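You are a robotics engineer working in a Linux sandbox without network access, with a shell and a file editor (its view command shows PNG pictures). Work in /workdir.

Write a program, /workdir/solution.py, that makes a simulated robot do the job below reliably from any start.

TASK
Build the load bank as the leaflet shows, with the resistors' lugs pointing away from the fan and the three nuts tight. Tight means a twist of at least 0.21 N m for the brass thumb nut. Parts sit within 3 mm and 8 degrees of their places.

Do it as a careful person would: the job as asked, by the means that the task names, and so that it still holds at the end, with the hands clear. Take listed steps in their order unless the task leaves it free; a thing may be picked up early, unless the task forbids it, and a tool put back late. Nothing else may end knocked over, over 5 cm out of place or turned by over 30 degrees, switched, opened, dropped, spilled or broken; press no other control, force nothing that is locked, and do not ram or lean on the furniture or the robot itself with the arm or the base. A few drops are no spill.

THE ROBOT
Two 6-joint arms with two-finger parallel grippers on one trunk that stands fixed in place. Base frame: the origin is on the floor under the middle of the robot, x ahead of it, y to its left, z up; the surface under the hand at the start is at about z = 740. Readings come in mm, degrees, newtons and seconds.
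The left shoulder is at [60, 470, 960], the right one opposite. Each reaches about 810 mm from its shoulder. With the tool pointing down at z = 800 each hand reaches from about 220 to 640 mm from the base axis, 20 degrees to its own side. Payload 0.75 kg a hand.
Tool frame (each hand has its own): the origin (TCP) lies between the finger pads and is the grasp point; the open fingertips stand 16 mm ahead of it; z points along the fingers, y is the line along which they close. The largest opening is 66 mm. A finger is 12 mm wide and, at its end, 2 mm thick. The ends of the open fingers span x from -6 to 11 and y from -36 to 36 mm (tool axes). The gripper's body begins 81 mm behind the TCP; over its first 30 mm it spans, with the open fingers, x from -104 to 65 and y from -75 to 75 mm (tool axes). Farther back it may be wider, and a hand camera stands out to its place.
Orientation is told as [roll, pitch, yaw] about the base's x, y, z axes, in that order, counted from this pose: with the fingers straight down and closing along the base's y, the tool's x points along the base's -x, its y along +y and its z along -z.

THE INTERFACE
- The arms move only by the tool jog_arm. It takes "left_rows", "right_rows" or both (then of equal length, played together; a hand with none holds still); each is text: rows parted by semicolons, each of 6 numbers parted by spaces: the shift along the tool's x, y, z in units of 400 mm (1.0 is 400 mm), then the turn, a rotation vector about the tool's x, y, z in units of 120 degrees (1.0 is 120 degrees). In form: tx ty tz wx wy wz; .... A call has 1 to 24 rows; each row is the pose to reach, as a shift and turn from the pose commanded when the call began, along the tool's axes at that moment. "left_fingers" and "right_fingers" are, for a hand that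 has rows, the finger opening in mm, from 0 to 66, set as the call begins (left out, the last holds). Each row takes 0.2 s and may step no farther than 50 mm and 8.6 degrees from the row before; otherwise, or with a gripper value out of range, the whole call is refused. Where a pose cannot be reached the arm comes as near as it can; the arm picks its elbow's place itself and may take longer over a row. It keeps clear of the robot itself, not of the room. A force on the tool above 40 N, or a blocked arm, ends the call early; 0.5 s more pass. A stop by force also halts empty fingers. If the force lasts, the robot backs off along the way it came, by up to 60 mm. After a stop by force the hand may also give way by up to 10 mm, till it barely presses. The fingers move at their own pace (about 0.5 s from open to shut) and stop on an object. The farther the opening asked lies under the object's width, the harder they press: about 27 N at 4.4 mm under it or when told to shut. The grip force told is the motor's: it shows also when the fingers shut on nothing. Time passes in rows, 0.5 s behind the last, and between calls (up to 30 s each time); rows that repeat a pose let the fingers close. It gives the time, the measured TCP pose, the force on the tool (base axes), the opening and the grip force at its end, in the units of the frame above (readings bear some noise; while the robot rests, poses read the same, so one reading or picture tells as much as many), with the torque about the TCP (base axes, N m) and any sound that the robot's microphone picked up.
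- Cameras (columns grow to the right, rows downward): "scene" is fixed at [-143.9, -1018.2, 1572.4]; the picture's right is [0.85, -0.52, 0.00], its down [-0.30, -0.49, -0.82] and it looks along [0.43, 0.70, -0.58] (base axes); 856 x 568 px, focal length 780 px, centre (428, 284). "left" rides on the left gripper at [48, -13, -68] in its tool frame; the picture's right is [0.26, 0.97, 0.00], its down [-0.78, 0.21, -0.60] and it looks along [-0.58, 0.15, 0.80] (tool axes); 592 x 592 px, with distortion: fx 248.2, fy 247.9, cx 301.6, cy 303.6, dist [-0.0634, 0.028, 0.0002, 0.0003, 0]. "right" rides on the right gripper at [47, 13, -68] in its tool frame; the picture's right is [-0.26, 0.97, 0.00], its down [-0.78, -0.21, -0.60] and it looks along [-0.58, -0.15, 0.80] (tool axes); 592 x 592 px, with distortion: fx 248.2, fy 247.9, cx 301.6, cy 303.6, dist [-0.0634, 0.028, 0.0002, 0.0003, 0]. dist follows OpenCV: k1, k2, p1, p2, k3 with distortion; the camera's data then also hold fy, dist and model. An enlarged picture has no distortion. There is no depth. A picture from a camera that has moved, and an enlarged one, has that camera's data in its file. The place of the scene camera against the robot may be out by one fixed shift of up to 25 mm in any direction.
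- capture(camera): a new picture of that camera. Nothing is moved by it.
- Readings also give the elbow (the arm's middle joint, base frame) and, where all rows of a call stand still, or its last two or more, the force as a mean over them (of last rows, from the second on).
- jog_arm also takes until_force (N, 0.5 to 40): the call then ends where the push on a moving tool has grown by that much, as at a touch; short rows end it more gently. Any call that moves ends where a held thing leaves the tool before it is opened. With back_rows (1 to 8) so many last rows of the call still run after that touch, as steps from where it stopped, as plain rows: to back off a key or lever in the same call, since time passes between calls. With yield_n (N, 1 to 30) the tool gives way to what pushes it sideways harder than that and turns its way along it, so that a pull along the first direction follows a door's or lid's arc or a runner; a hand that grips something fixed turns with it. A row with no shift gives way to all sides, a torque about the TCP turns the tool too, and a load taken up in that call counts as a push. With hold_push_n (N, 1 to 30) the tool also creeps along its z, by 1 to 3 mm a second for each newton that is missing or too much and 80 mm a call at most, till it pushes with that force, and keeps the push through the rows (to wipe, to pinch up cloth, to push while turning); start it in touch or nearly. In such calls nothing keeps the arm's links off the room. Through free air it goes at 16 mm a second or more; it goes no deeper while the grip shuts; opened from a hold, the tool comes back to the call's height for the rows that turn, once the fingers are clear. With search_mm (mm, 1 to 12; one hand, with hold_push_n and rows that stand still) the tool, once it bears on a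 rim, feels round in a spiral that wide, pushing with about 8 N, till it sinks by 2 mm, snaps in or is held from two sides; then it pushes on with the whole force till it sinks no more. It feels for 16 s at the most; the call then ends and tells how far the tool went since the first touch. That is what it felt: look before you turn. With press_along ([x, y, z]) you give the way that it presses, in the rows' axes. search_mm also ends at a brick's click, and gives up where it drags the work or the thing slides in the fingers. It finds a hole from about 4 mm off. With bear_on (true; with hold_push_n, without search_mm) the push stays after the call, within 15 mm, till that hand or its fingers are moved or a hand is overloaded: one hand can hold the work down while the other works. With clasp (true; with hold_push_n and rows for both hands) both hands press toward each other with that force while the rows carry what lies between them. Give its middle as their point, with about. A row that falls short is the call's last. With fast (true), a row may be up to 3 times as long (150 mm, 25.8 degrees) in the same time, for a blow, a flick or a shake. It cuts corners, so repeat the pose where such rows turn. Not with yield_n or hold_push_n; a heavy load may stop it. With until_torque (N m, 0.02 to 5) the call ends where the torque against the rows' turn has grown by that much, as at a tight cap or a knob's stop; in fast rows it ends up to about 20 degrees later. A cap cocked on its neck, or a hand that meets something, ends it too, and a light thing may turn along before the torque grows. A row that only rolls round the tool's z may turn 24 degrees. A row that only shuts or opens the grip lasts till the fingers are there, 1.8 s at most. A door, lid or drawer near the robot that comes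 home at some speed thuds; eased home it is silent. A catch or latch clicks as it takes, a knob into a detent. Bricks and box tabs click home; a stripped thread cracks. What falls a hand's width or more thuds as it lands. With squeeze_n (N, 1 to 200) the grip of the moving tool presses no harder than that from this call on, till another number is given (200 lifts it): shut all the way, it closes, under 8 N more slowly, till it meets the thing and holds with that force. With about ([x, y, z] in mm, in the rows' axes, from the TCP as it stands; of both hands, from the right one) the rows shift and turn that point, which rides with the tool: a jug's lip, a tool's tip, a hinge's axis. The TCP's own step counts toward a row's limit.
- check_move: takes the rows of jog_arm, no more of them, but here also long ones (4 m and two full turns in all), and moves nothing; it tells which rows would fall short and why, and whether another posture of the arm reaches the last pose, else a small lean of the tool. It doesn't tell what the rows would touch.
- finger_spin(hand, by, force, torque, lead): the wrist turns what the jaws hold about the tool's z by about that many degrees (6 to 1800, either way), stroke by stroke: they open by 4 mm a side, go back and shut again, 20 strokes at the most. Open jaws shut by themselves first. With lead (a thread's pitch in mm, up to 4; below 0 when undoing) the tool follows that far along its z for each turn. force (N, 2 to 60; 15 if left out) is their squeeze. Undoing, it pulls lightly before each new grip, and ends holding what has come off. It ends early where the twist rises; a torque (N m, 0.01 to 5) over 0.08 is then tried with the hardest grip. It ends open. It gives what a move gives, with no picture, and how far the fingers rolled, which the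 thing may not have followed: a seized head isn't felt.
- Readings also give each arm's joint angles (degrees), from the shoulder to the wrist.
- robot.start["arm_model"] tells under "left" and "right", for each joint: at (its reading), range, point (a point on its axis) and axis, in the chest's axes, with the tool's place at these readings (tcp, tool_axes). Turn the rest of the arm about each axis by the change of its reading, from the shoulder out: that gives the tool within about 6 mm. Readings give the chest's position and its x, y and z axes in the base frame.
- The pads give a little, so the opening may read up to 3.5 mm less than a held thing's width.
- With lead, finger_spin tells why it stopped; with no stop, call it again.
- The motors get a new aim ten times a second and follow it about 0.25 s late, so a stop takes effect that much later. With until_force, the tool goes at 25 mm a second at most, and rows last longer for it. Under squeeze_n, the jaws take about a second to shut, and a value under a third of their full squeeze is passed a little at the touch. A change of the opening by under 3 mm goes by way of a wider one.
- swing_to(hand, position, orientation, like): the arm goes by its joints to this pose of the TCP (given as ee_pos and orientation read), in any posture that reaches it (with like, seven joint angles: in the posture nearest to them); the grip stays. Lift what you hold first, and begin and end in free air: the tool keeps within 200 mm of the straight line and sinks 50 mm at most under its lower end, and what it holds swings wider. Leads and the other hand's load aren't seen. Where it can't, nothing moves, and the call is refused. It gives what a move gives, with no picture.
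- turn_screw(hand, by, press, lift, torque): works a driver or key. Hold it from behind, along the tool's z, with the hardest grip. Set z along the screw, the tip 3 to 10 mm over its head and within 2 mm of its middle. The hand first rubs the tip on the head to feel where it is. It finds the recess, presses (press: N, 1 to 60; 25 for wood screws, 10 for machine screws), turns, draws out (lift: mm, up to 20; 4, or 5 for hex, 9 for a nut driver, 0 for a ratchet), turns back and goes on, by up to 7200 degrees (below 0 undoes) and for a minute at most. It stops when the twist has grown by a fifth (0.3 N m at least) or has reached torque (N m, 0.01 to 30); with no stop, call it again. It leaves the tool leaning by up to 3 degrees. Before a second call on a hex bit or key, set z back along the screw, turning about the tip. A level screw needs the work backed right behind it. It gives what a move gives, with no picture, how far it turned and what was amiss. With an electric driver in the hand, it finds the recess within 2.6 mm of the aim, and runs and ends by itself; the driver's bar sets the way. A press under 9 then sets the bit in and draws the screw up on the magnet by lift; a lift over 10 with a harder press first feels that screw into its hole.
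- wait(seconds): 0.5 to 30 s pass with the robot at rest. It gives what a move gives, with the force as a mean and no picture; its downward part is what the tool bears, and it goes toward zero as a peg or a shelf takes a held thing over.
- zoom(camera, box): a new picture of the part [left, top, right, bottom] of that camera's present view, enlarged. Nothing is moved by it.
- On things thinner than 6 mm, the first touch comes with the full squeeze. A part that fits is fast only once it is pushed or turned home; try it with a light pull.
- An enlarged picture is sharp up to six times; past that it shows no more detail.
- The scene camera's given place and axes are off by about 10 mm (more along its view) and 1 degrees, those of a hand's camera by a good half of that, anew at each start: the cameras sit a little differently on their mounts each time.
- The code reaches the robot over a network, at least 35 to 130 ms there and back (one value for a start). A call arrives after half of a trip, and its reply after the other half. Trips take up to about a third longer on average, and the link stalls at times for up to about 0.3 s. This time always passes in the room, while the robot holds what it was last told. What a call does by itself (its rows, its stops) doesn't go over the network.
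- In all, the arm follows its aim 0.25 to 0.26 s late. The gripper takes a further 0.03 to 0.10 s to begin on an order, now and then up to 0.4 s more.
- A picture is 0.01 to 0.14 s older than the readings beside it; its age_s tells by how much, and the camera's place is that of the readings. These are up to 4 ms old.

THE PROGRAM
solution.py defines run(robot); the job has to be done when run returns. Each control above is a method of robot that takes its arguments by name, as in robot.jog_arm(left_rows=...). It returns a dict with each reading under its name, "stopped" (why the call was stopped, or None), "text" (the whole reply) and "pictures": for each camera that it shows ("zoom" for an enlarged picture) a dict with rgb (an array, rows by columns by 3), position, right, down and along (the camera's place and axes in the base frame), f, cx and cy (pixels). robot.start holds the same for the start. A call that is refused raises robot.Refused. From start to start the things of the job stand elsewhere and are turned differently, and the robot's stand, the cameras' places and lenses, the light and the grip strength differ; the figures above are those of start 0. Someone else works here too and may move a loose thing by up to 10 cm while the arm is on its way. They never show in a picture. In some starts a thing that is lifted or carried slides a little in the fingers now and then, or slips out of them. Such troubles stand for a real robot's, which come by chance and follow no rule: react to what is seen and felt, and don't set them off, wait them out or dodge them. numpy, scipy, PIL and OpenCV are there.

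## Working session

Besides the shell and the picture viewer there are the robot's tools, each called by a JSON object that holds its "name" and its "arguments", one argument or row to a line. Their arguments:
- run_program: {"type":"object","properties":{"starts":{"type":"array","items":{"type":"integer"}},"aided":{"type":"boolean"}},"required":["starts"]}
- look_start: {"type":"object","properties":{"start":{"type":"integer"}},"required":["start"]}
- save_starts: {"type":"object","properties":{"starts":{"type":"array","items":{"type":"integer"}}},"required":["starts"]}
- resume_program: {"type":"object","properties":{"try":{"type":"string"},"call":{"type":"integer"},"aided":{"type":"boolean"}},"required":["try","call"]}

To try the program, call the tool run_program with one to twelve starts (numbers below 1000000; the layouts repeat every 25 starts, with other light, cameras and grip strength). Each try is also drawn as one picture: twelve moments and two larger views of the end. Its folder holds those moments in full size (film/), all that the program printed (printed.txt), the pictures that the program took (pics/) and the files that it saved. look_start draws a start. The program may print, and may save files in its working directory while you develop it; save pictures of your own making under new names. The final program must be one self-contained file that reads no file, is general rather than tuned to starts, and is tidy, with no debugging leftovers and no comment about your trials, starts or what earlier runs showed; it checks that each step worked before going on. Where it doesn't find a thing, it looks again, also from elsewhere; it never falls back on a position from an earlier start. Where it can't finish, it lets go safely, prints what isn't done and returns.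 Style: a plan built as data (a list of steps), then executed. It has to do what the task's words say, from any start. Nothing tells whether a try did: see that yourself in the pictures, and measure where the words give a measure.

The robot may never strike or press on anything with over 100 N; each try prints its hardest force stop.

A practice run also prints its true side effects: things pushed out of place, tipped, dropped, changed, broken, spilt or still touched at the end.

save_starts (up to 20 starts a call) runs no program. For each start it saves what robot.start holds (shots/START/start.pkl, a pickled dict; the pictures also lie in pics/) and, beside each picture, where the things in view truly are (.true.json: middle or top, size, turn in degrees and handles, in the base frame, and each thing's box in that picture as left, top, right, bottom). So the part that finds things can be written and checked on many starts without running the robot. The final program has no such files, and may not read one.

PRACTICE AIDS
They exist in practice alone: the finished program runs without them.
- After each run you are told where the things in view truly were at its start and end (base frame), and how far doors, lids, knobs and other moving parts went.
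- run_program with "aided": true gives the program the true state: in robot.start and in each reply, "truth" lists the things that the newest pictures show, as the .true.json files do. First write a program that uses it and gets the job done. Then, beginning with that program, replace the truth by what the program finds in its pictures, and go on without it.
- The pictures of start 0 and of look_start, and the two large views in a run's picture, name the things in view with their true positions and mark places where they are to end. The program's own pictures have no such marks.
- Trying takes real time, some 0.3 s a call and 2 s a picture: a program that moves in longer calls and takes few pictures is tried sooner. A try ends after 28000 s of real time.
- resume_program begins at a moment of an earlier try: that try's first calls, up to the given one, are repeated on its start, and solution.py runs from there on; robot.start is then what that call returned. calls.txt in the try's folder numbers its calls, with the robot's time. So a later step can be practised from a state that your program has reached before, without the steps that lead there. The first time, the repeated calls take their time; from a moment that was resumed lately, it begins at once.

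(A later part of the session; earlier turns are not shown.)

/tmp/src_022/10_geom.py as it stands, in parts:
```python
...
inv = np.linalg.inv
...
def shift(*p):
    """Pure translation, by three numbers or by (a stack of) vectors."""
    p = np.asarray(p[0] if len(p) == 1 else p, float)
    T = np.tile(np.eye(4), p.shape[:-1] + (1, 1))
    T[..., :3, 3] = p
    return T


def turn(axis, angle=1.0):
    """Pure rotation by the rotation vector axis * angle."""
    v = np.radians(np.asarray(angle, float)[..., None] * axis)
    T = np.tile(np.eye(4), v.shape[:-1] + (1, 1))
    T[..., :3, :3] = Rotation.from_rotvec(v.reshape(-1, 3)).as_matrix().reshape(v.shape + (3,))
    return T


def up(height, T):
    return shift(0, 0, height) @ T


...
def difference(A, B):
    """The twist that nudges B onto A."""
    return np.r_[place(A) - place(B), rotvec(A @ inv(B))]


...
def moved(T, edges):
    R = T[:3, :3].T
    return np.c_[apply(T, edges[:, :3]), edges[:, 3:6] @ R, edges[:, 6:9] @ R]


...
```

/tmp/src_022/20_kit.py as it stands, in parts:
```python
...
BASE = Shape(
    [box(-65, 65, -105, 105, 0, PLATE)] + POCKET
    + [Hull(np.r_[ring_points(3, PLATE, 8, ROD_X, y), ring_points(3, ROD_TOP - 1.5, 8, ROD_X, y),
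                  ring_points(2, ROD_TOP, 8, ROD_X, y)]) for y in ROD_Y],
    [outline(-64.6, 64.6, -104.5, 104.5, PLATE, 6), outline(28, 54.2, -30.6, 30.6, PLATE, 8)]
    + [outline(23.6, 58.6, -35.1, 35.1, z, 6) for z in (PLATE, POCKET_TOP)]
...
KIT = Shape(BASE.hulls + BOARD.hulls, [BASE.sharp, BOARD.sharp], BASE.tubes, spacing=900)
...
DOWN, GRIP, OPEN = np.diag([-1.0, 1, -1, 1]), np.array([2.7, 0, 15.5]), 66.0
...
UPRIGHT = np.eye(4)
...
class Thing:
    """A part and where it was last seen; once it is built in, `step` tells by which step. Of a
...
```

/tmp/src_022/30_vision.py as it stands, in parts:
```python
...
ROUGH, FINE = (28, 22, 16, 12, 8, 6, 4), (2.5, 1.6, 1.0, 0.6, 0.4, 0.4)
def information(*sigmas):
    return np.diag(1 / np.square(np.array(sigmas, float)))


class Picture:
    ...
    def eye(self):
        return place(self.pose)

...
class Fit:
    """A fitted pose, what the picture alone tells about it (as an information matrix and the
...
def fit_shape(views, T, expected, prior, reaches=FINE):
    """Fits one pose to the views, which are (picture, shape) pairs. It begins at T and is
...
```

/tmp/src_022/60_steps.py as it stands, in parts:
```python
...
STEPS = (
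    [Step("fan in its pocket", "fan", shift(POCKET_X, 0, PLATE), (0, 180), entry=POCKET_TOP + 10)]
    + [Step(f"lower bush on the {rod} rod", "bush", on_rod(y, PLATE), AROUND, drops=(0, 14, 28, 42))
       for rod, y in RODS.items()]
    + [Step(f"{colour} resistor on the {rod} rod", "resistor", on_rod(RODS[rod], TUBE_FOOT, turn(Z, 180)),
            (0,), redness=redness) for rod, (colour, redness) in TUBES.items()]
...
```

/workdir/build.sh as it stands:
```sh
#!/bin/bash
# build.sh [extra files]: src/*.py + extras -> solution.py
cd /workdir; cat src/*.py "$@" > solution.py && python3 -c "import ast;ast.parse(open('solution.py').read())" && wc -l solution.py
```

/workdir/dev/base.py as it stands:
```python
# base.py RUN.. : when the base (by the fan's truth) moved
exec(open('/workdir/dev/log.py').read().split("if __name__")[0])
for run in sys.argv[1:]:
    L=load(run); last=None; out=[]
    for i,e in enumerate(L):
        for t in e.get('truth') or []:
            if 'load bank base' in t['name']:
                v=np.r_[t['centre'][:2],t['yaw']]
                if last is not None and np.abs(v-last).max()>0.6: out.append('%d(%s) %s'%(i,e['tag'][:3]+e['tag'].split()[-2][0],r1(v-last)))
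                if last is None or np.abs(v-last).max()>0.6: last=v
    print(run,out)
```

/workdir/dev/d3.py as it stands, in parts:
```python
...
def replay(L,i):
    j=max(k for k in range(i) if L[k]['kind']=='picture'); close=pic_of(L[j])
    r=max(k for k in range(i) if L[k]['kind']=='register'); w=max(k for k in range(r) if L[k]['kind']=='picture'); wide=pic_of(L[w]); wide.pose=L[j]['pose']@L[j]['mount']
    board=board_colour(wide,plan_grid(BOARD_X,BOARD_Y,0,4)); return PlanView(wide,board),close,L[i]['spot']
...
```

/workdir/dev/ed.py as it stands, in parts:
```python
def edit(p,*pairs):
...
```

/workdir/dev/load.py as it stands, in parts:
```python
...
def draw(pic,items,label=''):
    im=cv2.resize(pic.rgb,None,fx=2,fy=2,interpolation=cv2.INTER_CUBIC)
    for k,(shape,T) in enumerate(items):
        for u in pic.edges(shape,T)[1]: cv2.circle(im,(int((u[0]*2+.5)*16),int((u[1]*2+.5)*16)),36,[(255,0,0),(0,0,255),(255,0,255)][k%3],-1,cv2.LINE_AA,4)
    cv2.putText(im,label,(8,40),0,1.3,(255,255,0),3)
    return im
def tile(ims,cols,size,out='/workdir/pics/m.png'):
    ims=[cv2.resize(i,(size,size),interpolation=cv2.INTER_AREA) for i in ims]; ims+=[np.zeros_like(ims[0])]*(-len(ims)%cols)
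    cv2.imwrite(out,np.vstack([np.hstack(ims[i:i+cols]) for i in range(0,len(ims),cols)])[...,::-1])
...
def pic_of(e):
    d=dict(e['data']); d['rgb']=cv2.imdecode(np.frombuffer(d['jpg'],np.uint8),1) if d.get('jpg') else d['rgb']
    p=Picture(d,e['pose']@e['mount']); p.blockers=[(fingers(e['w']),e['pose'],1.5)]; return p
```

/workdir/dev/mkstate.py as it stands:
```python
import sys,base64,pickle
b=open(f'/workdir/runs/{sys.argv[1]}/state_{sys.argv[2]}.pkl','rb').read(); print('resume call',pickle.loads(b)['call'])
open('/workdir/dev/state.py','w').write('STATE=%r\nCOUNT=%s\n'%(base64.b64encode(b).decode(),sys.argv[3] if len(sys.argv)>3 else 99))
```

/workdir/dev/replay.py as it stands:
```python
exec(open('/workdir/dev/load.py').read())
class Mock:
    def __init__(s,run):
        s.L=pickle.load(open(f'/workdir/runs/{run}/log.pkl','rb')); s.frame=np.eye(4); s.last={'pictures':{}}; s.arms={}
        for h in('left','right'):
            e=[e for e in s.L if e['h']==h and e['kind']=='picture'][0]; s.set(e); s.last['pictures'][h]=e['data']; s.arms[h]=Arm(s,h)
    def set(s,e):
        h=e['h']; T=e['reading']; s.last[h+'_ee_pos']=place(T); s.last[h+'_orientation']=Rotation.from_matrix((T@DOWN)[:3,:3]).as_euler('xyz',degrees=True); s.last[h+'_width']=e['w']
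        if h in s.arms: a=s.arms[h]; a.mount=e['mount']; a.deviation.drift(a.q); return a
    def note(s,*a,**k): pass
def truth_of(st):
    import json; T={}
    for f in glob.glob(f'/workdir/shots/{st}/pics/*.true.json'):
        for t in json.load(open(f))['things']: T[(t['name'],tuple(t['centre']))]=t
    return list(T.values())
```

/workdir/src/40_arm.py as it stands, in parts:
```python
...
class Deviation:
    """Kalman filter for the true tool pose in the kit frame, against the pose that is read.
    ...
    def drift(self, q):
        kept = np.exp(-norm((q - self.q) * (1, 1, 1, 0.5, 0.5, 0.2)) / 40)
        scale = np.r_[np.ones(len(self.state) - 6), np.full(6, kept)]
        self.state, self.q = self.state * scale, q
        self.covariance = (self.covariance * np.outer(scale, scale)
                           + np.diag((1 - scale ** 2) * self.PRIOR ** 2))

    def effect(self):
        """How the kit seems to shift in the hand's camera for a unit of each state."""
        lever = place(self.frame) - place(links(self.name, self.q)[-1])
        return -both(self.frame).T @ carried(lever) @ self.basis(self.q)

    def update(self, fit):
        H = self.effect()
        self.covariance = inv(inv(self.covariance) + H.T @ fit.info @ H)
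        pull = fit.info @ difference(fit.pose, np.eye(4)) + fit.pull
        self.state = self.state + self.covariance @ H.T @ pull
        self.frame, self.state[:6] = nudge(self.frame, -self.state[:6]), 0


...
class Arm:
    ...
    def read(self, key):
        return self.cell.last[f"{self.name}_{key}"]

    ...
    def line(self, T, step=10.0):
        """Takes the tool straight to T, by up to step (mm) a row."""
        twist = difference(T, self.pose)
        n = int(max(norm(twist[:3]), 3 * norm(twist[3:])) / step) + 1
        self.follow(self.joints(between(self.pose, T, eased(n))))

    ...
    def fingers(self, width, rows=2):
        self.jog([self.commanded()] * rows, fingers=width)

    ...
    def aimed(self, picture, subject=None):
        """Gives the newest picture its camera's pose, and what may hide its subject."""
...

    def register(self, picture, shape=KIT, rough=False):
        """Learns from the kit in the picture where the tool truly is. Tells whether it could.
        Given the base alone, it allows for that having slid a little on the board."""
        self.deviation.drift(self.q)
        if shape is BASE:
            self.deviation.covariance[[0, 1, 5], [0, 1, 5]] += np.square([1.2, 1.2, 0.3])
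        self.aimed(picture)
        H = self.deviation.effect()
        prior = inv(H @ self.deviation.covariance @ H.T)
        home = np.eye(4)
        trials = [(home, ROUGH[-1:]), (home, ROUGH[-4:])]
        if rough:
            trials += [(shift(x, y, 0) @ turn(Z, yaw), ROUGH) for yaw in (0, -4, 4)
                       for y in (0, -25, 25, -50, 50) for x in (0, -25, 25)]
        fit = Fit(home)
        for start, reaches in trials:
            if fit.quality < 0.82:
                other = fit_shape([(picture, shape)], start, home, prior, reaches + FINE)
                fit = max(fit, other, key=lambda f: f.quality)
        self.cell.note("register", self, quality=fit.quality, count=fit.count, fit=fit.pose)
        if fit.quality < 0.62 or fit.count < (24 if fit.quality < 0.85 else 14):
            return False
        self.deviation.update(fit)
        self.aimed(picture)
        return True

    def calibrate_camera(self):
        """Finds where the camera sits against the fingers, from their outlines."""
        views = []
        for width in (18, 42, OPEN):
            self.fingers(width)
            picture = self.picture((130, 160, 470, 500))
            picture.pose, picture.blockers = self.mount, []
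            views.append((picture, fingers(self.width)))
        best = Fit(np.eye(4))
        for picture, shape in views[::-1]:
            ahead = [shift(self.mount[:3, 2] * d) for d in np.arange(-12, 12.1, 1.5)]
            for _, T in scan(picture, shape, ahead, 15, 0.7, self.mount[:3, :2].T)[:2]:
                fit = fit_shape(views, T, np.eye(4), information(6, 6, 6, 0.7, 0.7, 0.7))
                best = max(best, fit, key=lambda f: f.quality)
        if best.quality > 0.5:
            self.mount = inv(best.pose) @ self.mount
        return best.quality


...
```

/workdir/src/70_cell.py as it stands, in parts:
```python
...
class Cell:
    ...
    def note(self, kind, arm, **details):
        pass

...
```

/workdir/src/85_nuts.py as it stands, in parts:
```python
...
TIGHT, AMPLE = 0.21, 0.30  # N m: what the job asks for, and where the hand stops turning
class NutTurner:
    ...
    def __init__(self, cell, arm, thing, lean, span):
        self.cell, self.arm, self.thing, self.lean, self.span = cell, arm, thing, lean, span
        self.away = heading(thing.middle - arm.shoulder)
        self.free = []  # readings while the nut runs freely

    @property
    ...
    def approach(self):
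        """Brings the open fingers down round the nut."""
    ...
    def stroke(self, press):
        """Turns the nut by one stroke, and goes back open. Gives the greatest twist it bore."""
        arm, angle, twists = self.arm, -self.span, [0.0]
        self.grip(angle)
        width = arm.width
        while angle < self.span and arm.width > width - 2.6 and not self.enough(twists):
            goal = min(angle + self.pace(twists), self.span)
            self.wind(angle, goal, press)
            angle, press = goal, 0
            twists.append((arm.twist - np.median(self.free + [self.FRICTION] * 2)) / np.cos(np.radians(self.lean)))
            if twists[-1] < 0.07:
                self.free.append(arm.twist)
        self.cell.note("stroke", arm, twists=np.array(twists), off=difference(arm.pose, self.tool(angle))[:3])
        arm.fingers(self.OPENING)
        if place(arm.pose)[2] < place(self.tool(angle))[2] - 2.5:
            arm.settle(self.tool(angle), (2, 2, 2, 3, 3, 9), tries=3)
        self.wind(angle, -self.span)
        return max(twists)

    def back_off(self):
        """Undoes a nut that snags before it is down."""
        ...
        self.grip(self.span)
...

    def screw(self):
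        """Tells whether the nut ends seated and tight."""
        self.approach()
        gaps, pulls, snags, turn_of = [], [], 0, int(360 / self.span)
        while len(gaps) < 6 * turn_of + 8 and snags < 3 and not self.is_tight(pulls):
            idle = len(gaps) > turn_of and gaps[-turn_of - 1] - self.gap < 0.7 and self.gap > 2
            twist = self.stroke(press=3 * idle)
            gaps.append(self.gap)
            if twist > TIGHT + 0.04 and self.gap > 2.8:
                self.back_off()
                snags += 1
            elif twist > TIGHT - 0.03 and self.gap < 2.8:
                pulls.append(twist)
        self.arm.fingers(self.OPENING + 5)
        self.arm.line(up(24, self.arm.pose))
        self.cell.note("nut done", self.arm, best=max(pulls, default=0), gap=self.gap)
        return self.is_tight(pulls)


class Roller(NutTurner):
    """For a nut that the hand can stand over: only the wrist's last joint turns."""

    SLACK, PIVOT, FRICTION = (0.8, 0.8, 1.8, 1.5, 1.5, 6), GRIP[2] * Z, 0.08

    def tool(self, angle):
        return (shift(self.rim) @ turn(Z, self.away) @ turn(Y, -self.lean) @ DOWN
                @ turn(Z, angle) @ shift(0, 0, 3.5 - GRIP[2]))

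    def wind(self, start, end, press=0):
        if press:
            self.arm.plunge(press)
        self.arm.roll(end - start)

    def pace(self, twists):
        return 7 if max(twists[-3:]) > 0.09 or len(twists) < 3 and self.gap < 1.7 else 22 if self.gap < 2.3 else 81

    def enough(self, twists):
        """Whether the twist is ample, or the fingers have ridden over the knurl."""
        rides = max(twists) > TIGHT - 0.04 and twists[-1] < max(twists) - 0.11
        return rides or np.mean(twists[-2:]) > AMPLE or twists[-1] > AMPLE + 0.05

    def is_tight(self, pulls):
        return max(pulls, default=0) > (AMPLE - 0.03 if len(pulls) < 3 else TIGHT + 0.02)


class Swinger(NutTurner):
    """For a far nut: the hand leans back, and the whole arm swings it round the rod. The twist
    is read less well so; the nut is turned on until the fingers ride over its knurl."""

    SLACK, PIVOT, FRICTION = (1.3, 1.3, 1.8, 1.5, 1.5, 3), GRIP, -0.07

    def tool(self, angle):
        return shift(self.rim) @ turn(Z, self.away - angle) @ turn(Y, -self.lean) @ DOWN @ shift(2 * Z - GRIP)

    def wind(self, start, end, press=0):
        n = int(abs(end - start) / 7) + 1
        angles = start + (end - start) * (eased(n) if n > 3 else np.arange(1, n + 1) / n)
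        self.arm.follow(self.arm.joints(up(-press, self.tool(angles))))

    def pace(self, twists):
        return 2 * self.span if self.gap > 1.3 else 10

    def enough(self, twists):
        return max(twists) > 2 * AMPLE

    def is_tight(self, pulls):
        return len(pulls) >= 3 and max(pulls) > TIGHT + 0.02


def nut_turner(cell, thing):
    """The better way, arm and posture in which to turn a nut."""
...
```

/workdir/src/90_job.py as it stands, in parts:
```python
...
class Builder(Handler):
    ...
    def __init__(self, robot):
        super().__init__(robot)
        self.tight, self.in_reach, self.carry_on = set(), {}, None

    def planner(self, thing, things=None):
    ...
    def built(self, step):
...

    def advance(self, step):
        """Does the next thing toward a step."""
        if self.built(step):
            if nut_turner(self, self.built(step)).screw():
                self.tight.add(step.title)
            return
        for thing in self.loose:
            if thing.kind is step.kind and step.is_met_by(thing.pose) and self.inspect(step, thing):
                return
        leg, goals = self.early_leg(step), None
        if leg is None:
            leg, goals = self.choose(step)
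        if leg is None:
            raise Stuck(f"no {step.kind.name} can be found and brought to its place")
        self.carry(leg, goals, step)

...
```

```bash
cd /workdir && cat > /tmp/e2.py <<'EOF'
exec(open('/workdir/dev/ed.py').read())
edit('40_arm.py',
 (("    def register(self, picture, shape=KIT, rough=False):", "    def calibrate_camera"),
'''    def locate(self, picture, shape, starts, doubt=np.zeros(3)):
        """Fits the kit, beginning at poses (with their reaches) until one fits well. The doubt
        tells how far (x, y, turn) the kit may have moved. Gives the fit and the covariance."""
        covariance, H = self.deviation.covariance.copy(), self.deviation.effect()
        covariance[[0, 1, 5], [0, 1, 5]] += np.square(doubt)
        fit, prior = Fit(UPRIGHT), inv(H @ covariance @ H.T)
        for start, reaches in starts:
            if fit.quality < 0.82:
                other = fit_shape([(picture, shape)], start, UPRIGHT, prior, reaches + FINE)
                fit = max(fit, other, key=lambda f: f.quality)
        return fit, covariance

    def register(self, picture, shape=KIT, rough=False):
        """Learns from the kit in the picture where the tool truly is. Tells whether it could.
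        Given the base alone, it allows for that having slid on the board."""
        self.deviation.drift(self.q)
        self.aimed(picture)
        starts = [(UPRIGHT, ROUGH[-1:]), (UPRIGHT, ROUGH[-4:])]
        if rough:
            starts += [(shift(x, y, 0) @ turn(Z, yaw), ROUGH) for yaw in (0, -4, 4)
                       for y in (0, -25, 25, -50, 50) for x in (0, -25, 25)]
        fit, covariance = self.locate(picture, shape, starts, np.array([1.2, 1.2, 0.3]) * (shape is BASE))
        if shape is BASE and 0 < fit.quality < 0.66:
            starts = [(shift(x, y, 0) @ turn(Z, yaw), ROUGH[-3:])
                      for yaw in (0, -4, 4) for y in (0, -9, 9) for x in (0, -9, 9)]
            other, wider = self.locate(picture, shape, starts, (10, 10, 4))
            if other.quality > max(0.75, fit.quality + 0.2) and other.count > 35:
                fit, covariance = other, wider
        self.cell.note("register", self, quality=fit.quality, count=fit.count, fit=fit.pose)
        self.deviation.covariance = covariance
        if fit.quality < 0.62 or fit.count < (24 if fit.quality < 0.85 else 14):
            return False
        self.deviation.update(fit)
        self.aimed(picture)
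        return True

'''))
EOF
python3 /tmp/e2.py && ./build.sh dev/logs.py && cat dev/load.py && cat dev/d3.py | head -30; python3 dev/log.py 022_start26 "" 860 1000 | cut -c1-150 | head -70
```

```text
2513 solution.py
import glob,pickle,sys,time
for f in sorted(glob.glob('/workdir/src/*.py')): exec(compile(open(f).read(),f,'exec'))
np.set_printoptions(precision=2,suppress=True,linewidth=200)
def draw(pic,items,label=''):
    im=cv2.resize(pic.rgb,None,fx=2,fy=2,interpolation=cv2.INTER_CUBIC)
    for k,(shape,T) in enumerate(items):
        for u in pic.edges(shape,T)[1]: cv2.circle(im,(int((u[0]*2+.5)*16),int((u[1]*2+.5)*16)),36,[(255,0,0),(0,0,255),(255,0,255)][k%3],-1,cv2.LINE_AA,4)
    cv2.putText(im,label,(8,40),0,1.3,(255,255,0),3)
    return im
def tile(ims,cols,size,out='/workdir/pics/m.png'):
    ims=[cv2.resize(i,(size,size),interpolation=cv2.INTER_AREA) for i in ims]; ims+=[np.zeros_like(ims[0])]*(-len(ims)%cols)
    cv2.imwrite(out,np.vstack([np.hstack(ims[i:i+cols]) for i in range(0,len(ims),cols)])[...,::-1])
def given(d):
    U,_,V=np.linalg.svd(np.c_[d['right'],d['down'],d['along']]); T=shift(d['position']); T[:3,:3]=U@V; return T
def pic_of(e):
    d=dict(e['data']); d['rgb']=cv2.imdecode(np.frombuffer(d['jpg'],np.uint8),1) if d.get('jpg') else d['rgb']
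    p=Picture(d,e['pose']@e['mount']); p.blockers=[(fingers(e['w']),e['pose'],1.5)]; return p
# d3.py RUN idx...: replay identify at logged spots
exec(open('/workdir/dev/log.py').read().split("if __name__")[0])
def replay(L,i):
    j=max(k for k in range(i) if L[k]['kind']=='picture'); close=pic_of(L[j])
    r=max(k for k in range(i) if L[k]['kind']=='register'); w=max(k for k in range(r) if L[k]['kind']=='picture'); wide=pic_of(L[w]); wide.pose=L[j]['pose']@L[j]['mount']
    board=board_colour(wide,plan_grid(BOARD_X,BOARD_Y,0,4)); return PlanView(wide,board),close,L[i]['spot']
def colour_stats(kind,picture,T,board):
    points=apply(T,0.8*kind.shape.points+0.2*kind.shape.middle); seen=picture.shows(points)
    if seen.sum()<5: return None
    c=log_colours(picture,points[seen])-board; w=c[:,0]-c[:,2]
    return np.array([seen.mean(),np.median(c.mean(1)),np.percentile(w,70),np.percentile(w,85),np.median(c[:,0]-c[:,1]),np.percentile(c[:,1]-c[:,2],70),np.percentile(c.mean(1),70)])
if sys.argv[0].endswith('d3.py'):
    L=load(sys.argv[1])
    for i in map(int,sys.argv[2:]):
        view,close,spot=replay(L,i); print(i,spot,view.board)
        for kind in (KINDS['bush'],KINDS['nut']):
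            for shape,poses,slack in view.guesses(kind,spot):
                fit=fit_resting(close,shape,poses,slack,12); print('  ',kind.name,slack,'q%.2f n%d'%(fit.quality,fit.count),place(fit.pose).round(),colour_stats(kind,close,fit.pose,view.board),looks_like(kind,close,fit.pose,view.board))
## nut tight on the middle rod
995 862 r at grasp 0.8 0.2 0.7 -0.1 -0.2 -0.1 F[4. 2. 5.]
996 864 r shut w27.1 f33.1
999 866 r hold q0.72 0.8 0.1 -0.6 -0.7 3.2 -0.6
1003 874 r register q0.44 n37 -2.0 1.6 2.8 0.2 -0.1 0.7
1005 874 r hold q0.78 -0.1 0.1 -0.1 -0.3 -0.2 -0.2
1006 874 r register q0.00 n0 0.0 0.0 0.0 -0.0 0.0 0.0
1017 883 r lined up -0.0 -0.1 0.6 -0.1 -0.0 0.2 F[-1. -2. -2.]
1019 883 r hold q0.81 0.1 0.0 -0.1 -0.1 0.1 -0.0
1021 884 r plunge 0.7 0.5 -5.0 -0.1 0.1 0.1 F[-18. -14.   6.]
1022 884 r blocked sunk=-0.62
1023 886 r stir steps=[[-0.17  0.    0.    0.03 -0.47  0.  ]
 [ 0.02  0.    0.    0.06 -0.62  0.  ]
 [ 0.2   0.    0.    0.05 -0.4   0.  ]
 [ 0.26  0.    0.    0.02  0.05  0.  ]
 [ 0.17  0.    0.   -0.03  0.47  0.  ]
 [-0.02  0.    0.   -0.06  0.62  0.  ]
 [-0.2   0.    0.   -0.05  0.4   0.  ]
 [-0.26  0.    0.   -0.02 -0.05  0.  ]]
1024 886 r stirred sunk=-0.57
1025 886 r blocked sunk=-0.57
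1026 889 r stir steps=[[-0.23  0.    0.    0.17 -0.69  0.  ]
 [ 0.03  0.    0.    0.33 -0.91  0.  ]
 [ 0.27  0.    0.    0.3  -0.59  0.  ]
 [ 0.36  0.    0.    0.1   0.07  0.  ]
 [ 0.23  0.    0.   -0.17  0.69  0.  ]
 [-0.03  0.    0.   -0.33  0.91  0.  ]
 [-0.27  0.    0.   -0.3   0.59  0.  ]
 [-0.36  0.    0.   -0.1  -0.07  0.  ]]
1027 889 r stirred sunk=-0.3
1030 891 r hold q0.75 1.1 -0.3 -0.0 1.0 4.1 0.6
1031 891 r led in beside=6.47 depth=-1.54 turned=4.6
1036 896 r register q0.48 n40 -2.0 1.4 2.4 0.1 -0.2 0.8
1038 896 r hold q0.74 0.1 -0.0 0.1 0.1 0.4 0.1
1039 896 r register q0.00 n0 0.0 0.0 0.0 -0.0 0.0 -0.0
1042 898 r lined up 0.4 0.1 -2.4 -0.1 -0.1 -0.2 F[-10.  -8.  -1.]
1044 898 r hold q0.75 -0.1 -0.1 -0.0 0.1 -0.6 -0.0
1046 899 r plunge 0.2 -0.1 -1.9 0.0 0.1 0.2 F[-14. -11.   7.]
1047 899 r blocked sunk=-0.71
1048 902 r stir steps=[[-0.17  0.    0.    0.01 -0.47  0.  ]
 [ 0.02  0.    0.    0.04 -0.62  0.  ]
 [ 0.2   0.    0.    0.04 -0.4   0.  ]
 [ 0.26  0.    0.    0.02  0.04  0.  ]
 [ 0.17  0.    0.   -0.01  0.47  0.  ]
 [-0.02  0.    0.   -0.04  0.62  0.  ]
 [-0.2   0.    0.   -0.04  0.4   0.  ]
 [-0.26  0.    0.   -0.02 -0.04  0.  ]]
1049 902 r stirred sunk=-0.78
1050 902 r blocked sunk=-0.78
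1051 904 r stir steps=[[-0.24  0.    0.    0.03 -0.69  0.  ]
 [ 0.02  0.    0.    0.07 -0.9   0.  ]
 [ 0.27  0.    0.    0.07 -0.59  0.  ]
 [ 0.36  0.    0.    0.03  0.07  0.  ]
 [ 0.24  0.    0.   -0.03  0.69  0.  ]
 [-0.02  0.    0.   -0.07  0.9   0.  ]
 [-0.27  0.    0.   -0.07  0.59  0.  ]
 [-0.36  0.    0.   -0.03 -0.07  0.  ]]
1052 904 r stirred sunk=3.7
1055 906 r hold q0.74 0.1 -0.0 0.0 0.3 0.4 0.2
1056 906 r led in beside=7.69 depth=3.62 turned=0.58
1061 912 r register q0.46 n37 -0.8 4.6 -0.4 0.1 -0.1 0.5
1063 912 r hold q0.78 0.1 0.0 -0.0 -0.2 0.1 -0.1
1064 912 r register q0.00 n0 0.0 0.0 0.0 -0.0 0.0 0.0
1069 915 r lined up -0.1 0.1 -0.1 -0.3 -0.1 0.1 F[ 0.  0. -3.]
1071 915 r hold q0.79 0.0 0.0 -0.0 -0.1 -0.1 -0.0
1073 916 r plunge 0.4 0.4 -4.1 -0.2 0.3 0.0 F[-20. -16.   4.]
1074 916 r blocked sunk=-0.85
1075 919 r stir steps=[[-0.17  0.    0.    0.01 -0.47  0.  ]
 [ 0.02  0.    0.    0.04 -0.62  0.  ]
 [ 0.2   0.    0.    0.04 -0.4   0.  ]
```

```bash
cd /workdir && cat > dev/f1.py <<'EOF'
exec(open('/workdir/dev/replay.py').read())
run=sys.argv[1]; c=Mock(run); L=c.L; c.things=[]
out=[]
c.note=lambda kind,arm,**k: out.append(k)
for i in map(int,sys.argv[2:]):
    j=max(k for k in range(i) if L[k]['kind']=='picture'); e=L[j]; a=c.set(e)
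    a.deviation=Deviation(a.name,e['reading']@inv(e['pose'])); a.deviation.drift(a.q)
    a.deviation.covariance=np.diag(np.r_[[.5,.5,.3,.1,.1,.1],[.1]*6,[.1]*4,[.2,.2,.2,.1,.1,.1],[0.8, 0.8, 0.8, 0.2, 0.2, 0.2]]**2)
    c.things=[Thing(s.kind,s.seat) for s in STEPS[:12]]
    for t,s in zip(c.things,STEPS): t.step=s
    t=time.time(); ok=a.register(pic_of(e),BASE); k=out[-1]
    print(i,ok,'was q%.2f'%L[i]['quality'],'q%.2f n%d'%(k['quality'],k['count']),difference(k['fit'],np.eye(4)),'%.1fs'%(time.time()-t))
EOF
python3 dev/f1.py 022_start26 1003 1036 1061 1088 1112 1137 1166 1411 1306; python3 dev/log.py 022_start26 register 700 875 | tail -12
```

```text
## nut tight on the middle rod
919 814 r register q0.65 n82 -2.2 -0.3 -0.4 0.1 -0.2 -0.2
929 820 r register q0.50 n30 -1.4 -2.8 4.1 0.3 1.5 -0.0
941 835 r register q0.62 n69 -0.9 0.4 0.2 -0.3 -0.2 0.3
949 838 r register q0.67 n102 -0.3 0.5 0.1 -0.1 -0.3 -0.1
965 847 r register q0.74 n137 0.5 -0.2 -0.7 -0.0 -0.1 -0.1
984 856 r register q0.62 n99 0.6 -0.3 0.4 -0.1 0.0 0.1
990 859 r register q0.66 n46 1.1 -0.1 -0.5 -0.3 -0.1 -0.1
1003 874 r register q0.44 n37 -2.0 1.6 2.8 0.2 -0.1 0.7
1006 874 r register q0.00 n0 0.0 0.0 0.0 -0.0 0.0 0.0Traceback (most recent call last):
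  File "/workdir/dev/f1.py", line 2, in <module>
    run=sys.argv[1]; c=Mock(run); L=c.L; c.things=[]
                       ~~~~^^^^^
  File "<string>", line 6, in __init__
  File "/workdir/src/40_arm.py", line 139, in __init__
    self.lens = Picture(cell.last["pictures"][name], self.mount)
                ~~~~~~~^^^^^^^^^^^^^^^^^^^^^^^^^^^^^^^^^^^^^^^^^
  File "/workdir/src/30_vision.py", line 18, in __init__
    self.rgb, self.pose = np.asarray(data["rgb"], np.uint8), pose
                          ~~~~~~~~~~^^^^^^^^^^^^^^^^^^^^^^^
TypeError: int() argument must be a string, a bytes-like object or a real number, not 'NoneType'
```

```bash
cd /workdir && sed -i "s/s.last\['pictures'\]\[h\]=e\['data'\]/s.last['pictures'][h]=dict(e['data'],rgb=np.zeros((592,592,3),np.uint8))/" dev/replay.py && python3 dev/f1.py 022_start26 929 1003 1036 1061 1088 1112 1137 1166 1411 1306
```

```text
929 True was q0.50 q0.84 n40 [-6.69 -0.16  1.91 -0.01 -0.13  4.32] 0.4s
1003 False was q0.44 q0.39 n45 [-1.31  3.18  3.69  0.34 -0.05  0.37] 1.3s
1036 False was q0.48 q0.44 n44 [-0.62  4.56 -0.23  0.44 -0.14  0.45] 1.3s
1061 False was q0.46 q0.40 n47 [-0.39  3.33  3.97  0.15  0.08 -0.37] 1.4s
1088 False was q0.45 q0.38 n42 [-0.85  2.67  2.86  0.31 -0.16  0.15] 1.4s
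1112 False was q0.47 q0.41 n49 [-1.95  3.47  4.41  0.09  0.08  0.5 ] 1.3s
1137 False was q0.45 q0.36 n43 [-0.96  2.77  3.82  0.42  0.2  -0.63] 1.3s
1166 True was q0.80 q0.92 n44 [-8.36  1.98  0.66 -0.56  0.35  3.83] 0.1s
1411 True was q0.73 q0.73 n66 [ 0.83  0.81 -0.36  0.26 -0.15  0.08] 0.1s
1306 True was q0.50 q0.83 n75 [-0.32  0.13  0.75 -0.04  0.17 -0.08] 0.1s
```

```bash
cd /workdir && cat >> dev/f1.py <<'EOF'
    if i==1003:
        p=a.aimed(pic_of(e)); T=shift(-7,0,0)@turn(Z,4.2)
        prior=information(10,10,1,.3,.3,4); f=fit_shape([(p,BASE)],T,np.eye(4),prior,ROUGH[-3:]+FINE); print(f.quality,f.count,difference(f.pose,np.eye(4)))
        tile([draw(p,[(BASE,np.eye(4))]),draw(p,[(BASE,f.pose)])],2,900)
EOF
python3 dev/f1.py 022_start26 1003
```

```text
1003 False was q0.44 q0.39 n45 [-1.31  3.18  3.69  0.34 -0.05  0.37] 1.3s
0.6329069506663543 65.82232286930085 [-6.65  1.42  0.31  0.06 -0.03  4.48]
```

View /workdir/pics/m.png

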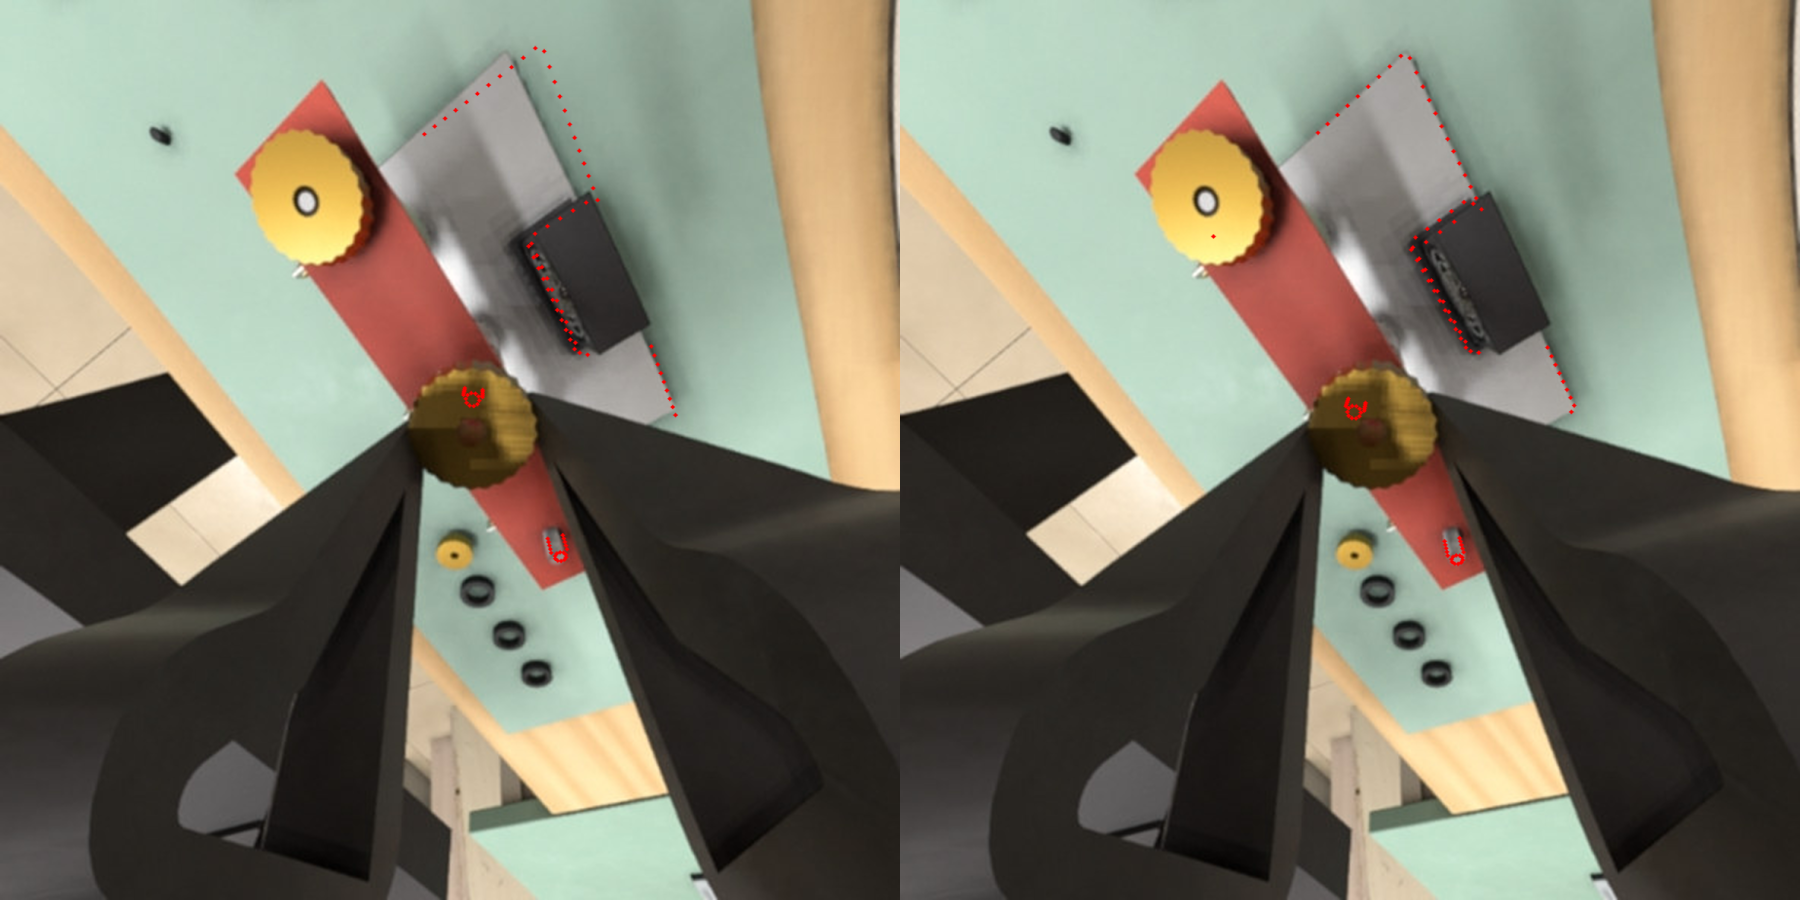

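```bash
cd /workdir && python3 dev/mkstate.py 022_start27 12 2 && ./build.sh dev/logs.py dev/state.py
```

```text
resume call 570
2515 solution.py
```

{"name": "resume_program", "arguments": {
  "try": "022_start27",
  "call": 570,
  "aided": true
}}

```text
start 27: the program ran to its end; ended at 1375 s after 395 calls; force stops 0; side effects: none; picture: runs/025_start27/film.png
truly, at the start (base frame, mm): ceramic bush middle [304.0, -83.0, 748.0], turned -160.0 degrees; ceramic bush middle [395.0, -170.0, 758.0], turned 180.0 degrees; green resistor middle [655.0, 73.0, 793.0], turned -18.0 degrees; ceramic bush middle [327.0, 330.0, 756.0], turned -129.0 degrees; ceramic bush middle [395.0, -230.0, 758.0], turned 180.0 degrees; brown resistor middle [444.0, -269.0, 793.0], turned 8.0 degrees; ceramic bush middle [656.0, 292.0, 756.0], turned 36.0 degrees; ceramic bush middle [395.0, -290.0, 758.0], turned 180.0 degrees; black resistor middle [337.0, 263.0, 793.0], turned 83.0 degrees; red tie bar middle [595.0, 260.0, 763.0], turned -90.0 degrees; cooling fan middle [549.0, -254.0, 778.0], turned -90.0 degrees; brass thumb nut middle [402.0, 26.0, 755.0], turned -174.0 degrees; brass thumb nut middle [502.0, -139.0, 755.0], turned -12.0 degrees; brass thumb nut middle [313.0, 31.0, 752.0], turned 78.0 degrees; load bank kit board middle [495.0, 10.0, 750.0], turned -90.0 degrees; load bank base middle [520.0, 10.0, 818.0], turned -90.0 degrees
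truly, at the end (base frame, mm): ceramic bush middle [495.0, 10.0, 766.0], turned 35.0 degrees; ceramic bush middle [495.0, 10.0, 859.0], turned -60.0 degrees; green resistor middle [489.0, 73.0, 813.0], turned -90.0 degrees; ceramic bush middle [495.0, -56.0, 766.0], turned -5.0 degrees; ceramic bush middle [495.0, -56.0, 859.0], turned -60.0 degrees; brown resistor middle [488.0, 11.0, 813.0], turned -95.0 degrees; ceramic bush middle [495.0, 74.0, 766.0], turned -1.0 degrees; ceramic bush middle [496.0, 74.0, 859.0], turned -44.0 degrees; black resistor middle [488.0, -57.0, 813.0], turned -89.0 degrees; red tie bar middle [495.0, 10.0, 871.0], turned -90.0 degrees; cooling fan middle [561.0, 9.0, 788.0], turned -90.0 degrees; brass thumb nut middle [495.0, 74.0, 881.0], turned 136.0 degrees; brass thumb nut middle [495.0, -56.0, 883.0], turned -61.0 degrees; brass thumb nut middle [495.0, 9.0, 881.0], turned -163.0 degrees
steps [786, 1168] legs 2 events [] nuts [0.46, 0.26]
```

```bash
cd /workdir; rm -rf runs/025_start27/pics; python3 dev/log.py 025_start27 "stroke,nut grip,nut done,led in,step" | cut -c1-170 | awk 'NR%1==0' | head -130; python3 dev/base.py 025_start27
```

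```text
## nut tight on the middle rod
0 786 r step title=nut tight on the middle rod
63 835 l led in beside=1.77 depth=8.54 turned=0.31
82 848 l nut grip gap=5.41 left=0.54 force=23.2 lean=38
84 852 l stroke 0 -6 off 0.2 -0.1 2.3 w26.4
89 858 l nut grip gap=5.64 left=0.47 force=23.7 lean=38
91 862 l stroke 0 1 off 0.2 0.2 0.7 w26.6
96 869 l nut grip gap=5.34 left=0.35 force=22.5 lean=38
98 873 l stroke 0 -6 off 0.3 0.3 2.0 w26.5
103 879 l nut grip gap=4.99 left=0.8 force=23.0 lean=38
105 883 l stroke 0 -2 off 0.0 0.9 1.0 w26.4
110 890 l nut grip gap=4.74 left=0.86 force=22.8 lean=38
112 894 l stroke 0 0 off 0.2 1.2 1.2 w26.4
118 901 l nut grip gap=4.55 left=0.74 force=22.8 lean=38
120 905 l stroke 0 -2 off 0.2 0.7 1.9 w26.3
125 912 l nut grip gap=4.4 left=0.36 force=22.4 lean=38
127 916 l stroke 0 1 off 0.6 0.8 0.7 w26.5
132 922 l nut grip gap=4.1 left=0.46 force=22.8 lean=38
134 926 l stroke 0 -4 off -0.0 0.6 1.7 w26.5
139 933 l nut grip gap=3.89 left=0.93 force=22.6 lean=38
141 937 l stroke 0 -1 off 0.5 1.1 2.0 w26.2
146 944 l nut grip gap=3.51 left=0.98 force=23.1 lean=38
148 947 l stroke 0 -1 off 0.7 0.8 1.1 w26.4
153 954 l nut grip gap=3.23 left=0.5 force=23.1 lean=38
155 958 l stroke 0 1 off 0.3 0.8 1.9 w26.5
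161 966 l nut grip gap=3.12 left=0.59 force=22.6 lean=38
163 969 l stroke 0 17 off 0.1 1.0 0.6 w26.3
168 976 l nut grip gap=2.53 left=0.72 force=23.1 lean=38
170 979 l stroke 0 3 off 0.4 1.0 2.7 w26.2
175 986 l nut grip gap=2.55 left=0.98 force=23.1 lean=38
177 990 l stroke 0 -2 off 0.3 0.8 1.3 w26.3
183 998 l nut grip gap=2.1 left=0.68 force=23.1 lean=38
185 1001 l stroke 0 -4 off 0.4 1.0 1.4 w26.5
191 1009 l nut grip gap=2.17 left=0.82 force=22.9 lean=38
193 1013 l stroke 0 -4 off 0.1 0.2 1.7 w26.4
198 1020 l nut grip gap=1.81 left=0.44 force=23.4 lean=38
200 1023 l stroke 0 0 off 0.3 0.5 1.1 w26.6
205 1030 l nut grip gap=1.79 left=0.81 force=22.4 lean=38
207 1034 l stroke 0 -5 off 0.2 0.6 0.9 w26.4
212 1041 l nut grip gap=1.15 left=0.59 force=23.0 lean=38
222 1050 l stroke 0 -8 1 2 4 2 1 4 3 12 off -0.3 0.4 1.4 w26.2
227 1057 l nut grip gap=0.86 left=0.88 force=23.0 lean=38
237 1066 l stroke 0 8 7 2 0 7 2 -2 -3 13 off 0.2 0.8 2.3 w26.4
242 1073 l nut grip gap=0.49 left=0.47 force=22.3 lean=38
252 1082 l stroke 0 -6 1 -6 0 1 8 8 9 4 off 0.3 0.2 1.2 w26.4
257 1088 l nut grip gap=0.52 left=0.79 force=23.6 lean=38
267 1097 l stroke 0 -9 2 5 1 -9 3 0 6 -2 off 0.1 0.1 0.7 w26.1
272 1104 l nut grip gap=0.23 left=0.9 force=22.6 lean=38
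282 1113 l stroke 0 -7 4 -3 -4 -1 -1 3 8 16 off 0.1 0.6 1.9 w26.4
287 1120 l nut grip gap=0.13 left=0.64 force=23.7 lean=38
297 1129 l stroke 0 0 6 11 17 26 21 -2 29 35 off -0.1 0.6 0.4 w26.4
302 1136 l nut grip gap=-0.33 left=0.65 force=23.0 lean=38
312 1145 l stroke 0 22 -3 32 20 1 26 12 5 45 off 0.3 -0.8 1.8 w26.7
317 1152 l nut grip gap=-0.07 left=0.58 force=23.1 lean=38
327 1161 l stroke 0 18 -1 29 16 5 26 14 1 33 off 0.2 -0.3 1.8 w26.6
330 1168 l nut done best=0.46 gap=-0.07
## nut tight on the right rod
331 1168 r step title=nut tight on the right rod
374 1198 r led in beside=0.3 depth=8.31 turned=0.15
395 1214 r nut grip gap=6.31 left=0.3 force=23.2 lean=38
397 1218 r stroke 0 17 off -1.1 0.6 -0.9 w27.2
402 1226 r nut grip gap=5.59 left=0.99 force=22.7 lean=38
404 1231 r stroke 0 8 off -1.7 1.5 -0.8 w27.1
410 1240 r nut grip gap=5.39 left=0.84 force=23.3 lean=38
412 1244 r stroke 0 8 off -0.4 0.8 -0.3 w27.0
419 1254 r nut grip gap=4.69 left=0.54 force=23.7 lean=38
421 1258 r stroke 0 11 off -0.6 0.6 0.6 w27.3
426 1266 r nut grip gap=4.7 left=0.99 force=23.2 lean=38
428 1271 r stroke 0 18 off -1.1 1.1 -1.5 w27.1
433 1279 r nut grip gap=3.92 left=0.84 force=22.7 lean=38
435 1284 r stroke 0 21 off -1.6 1.1 -0.7 w27.0
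441 1292 r nut grip gap=3.65 left=0.52 force=22.7 lean=38
443 1297 r stroke 0 7 off -0.8 0.4 -0.3 w27.1
449 1306 r nut grip gap=3.4 left=0.99 force=23.2 lean=38
451 1310 r stroke 0 16 off -1.5 1.1 -1.0 w26.4
456 1318 r nut grip gap=3.04 left=0.82 force=23.1 lean=38
458 1323 r stroke 0 13 off -0.9 0.7 -0.9 w26.5
463 1331 r nut grip gap=2.74 left=0.99 force=22.8 lean=38
465 1336 r stroke 0 26 off -1.4 1.1 -1.2 w26.2
471 1344 r nut grip gap=2.39 left=0.98 force=23.4 lean=38
473 1349 r stroke 0 23 off -0.6 0.7 -0.6 w26.3
478 1357 r nut grip gap=1.99 left=0.89 force=22.8 lean=38
480 1361 r stroke 0 21 off -1.6 1.2 -1.2 w26.4
483 1371 r nut done best=0.26 gap=1.99
025_start27 ['239(nutm) 0.0 -1.0 0.0']
```

```bash
cd /workdir && cat > /tmp/e3.py <<'EOF'
exec(open('/workdir/dev/ed.py').read())
edit('85_nuts.py',
 ("        self.free = []  # readings while the nut runs freely\n",
  "        self.free = []  # twists that were read while the nut ran freely\n        self.gaps = []  # how far it stood over the tie bar at each stroke\n"),
 ("            if twists[-1] < 0.07:\n", "            if self.runs_free(twists[-1]):\n"),
 (("    def screw(self):", "        self.arm.fingers(self.OPENING + 5)\n        self.arm.line(up(24"),
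'''    def descent(self, angle):
        """How far the nut has come down in the last strokes, which add up to over an angle."""
        n = int(angle / 2 / self.span) + 1
        if len(self.gaps) < n + 2:
            return np.inf
        return np.mean(self.gaps[-n - 2:-n]) - np.mean(self.gaps[-2:])

    def screw(self):
        """Tells whether the nut ends seated and tight."""
        self.approach()
        pulls, snags = [], 0
        for _ in range(int(2160 / self.span) + 8):
            if snags > 2 or self.is_tight(pulls):
                break
            twist = self.stroke(press=3 * (self.gap > 2 and self.descent(600) < 0.7))
            self.gaps.append(self.gap)
            if self.gap > 2.8 and twist > self.SNAG:
                self.back_off()
                snags += 1
            elif self.gap < 2.8 and twist > self.FIRM:
                pulls.append(twist)
'''),
 ("    SLACK, PIVOT, FRICTION = (0.8, 0.8, 1.8, 1.5, 1.5, 6), GRIP[2] * Z, 0.08\n",
  "    SLACK, PIVOT = (0.8, 0.8, 1.8, 1.5, 1.5, 6), GRIP[2] * Z\n    FRICTION, FIRM, SNAG = 0.08, 0.18, 0.25\n"),
 ("    def enough(self, twists):\n        \"\"\"Whether the twist is ample",
  "    def runs_free(self, twist):\n        return twist < 0.07\n\n    def enough(self, twists):\n        \"\"\"Whether the twist is ample"),
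 ("    is read less well so; the nut is turned on until the fingers ride over its knurl.\"\"\"",
  "    is read less well so; the nut is turned on until it has come down no farther for a whole\n    turn, with the fingers riding over its knurl, which takes more than the twist asked for.\"\"\""),
 ("    SLACK, PIVOT, FRICTION = (1.3, 1.3, 1.8, 1.5, 1.5, 3), GRIP, -0.07\n",
  "    SLACK, PIVOT = (1.3, 1.3, 1.8, 1.5, 1.5, 3), GRIP\n    FRICTION, FIRM, SNAG = 0.0, 0.08, 0.38\n"),
 ("        return 2 * self.span if self.gap > 1.3 else 10\n",
  "        return 2 * self.span if self.gap > 0.9 and self.descent(360) > 0.6 else self.span / 3\n\n    def runs_free(self, twist):\n        return self.gap > 1.5\n"),
 ("        return len(pulls) >= 3 and max(pulls) > TIGHT + 0.02\n",
  "        return len(pulls) >= 2 and self.gap < 1.6 and self.descent(400) < 0.45\n"))
edit('90_job.py',
 ("        self.tight, self.in_reach, self.carry_on = set(), {}, None\n",
  "        self.tight, self.turners, self.in_reach, self.carry_on = set(), {}, {}, None\n"),
 ("""        if self.built(step):
            if nut_turner(self, self.built(step)).screw():
""", """        if nut := self.built(step):
            self.turners[nut] = self.turners.get(nut) or nut_turner(self, nut)
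            if self.turners[nut].screw():
"""))
EOF
python3 /tmp/e3.py && ./build.sh dev/logs.py && for s in 26 28 29 30 31 32 33 34 36 37; do python3 dev/log.py 022_start$s "nut done" | grep -o "gap=.*" | tr '\n' ' '; echo; done; python3 dev/log.py 024_start27 "stroke,nut done" | cut -c1-120 | tail -12
```

```text
2532 solution.py
gap=0.71 gap=0.94 gap=1.13 
gap=0.88 gap=0.68 gap=0.12 gap=0.89 gap=1.05 
gap=0.66 gap=0.94 gap=0.88 gap=0.74 gap=0.61 
gap=0.13 gap=0.97 gap=0.17 gap=0.41 gap=0.78 
gap=1.08 gap=0.39 gap=0.74 gap=0.75 gap=0.45 

gap=1.12 gap=1.15 gap=0.95 gap=0.42 gap=0.95 
gap=0.86 gap=0.88 gap=0.7 gap=0.59 gap=0.91 
gap=0.44 gap=0.68 gap=0.11 gap=-0.15 gap=0.71 
gap=0.88 gap=1.03 gap=1.07 gap=0.72 gap=0.62 
## nut tight on the middle rod
195 944 l nut done best=0.2 gap=-0.13
```

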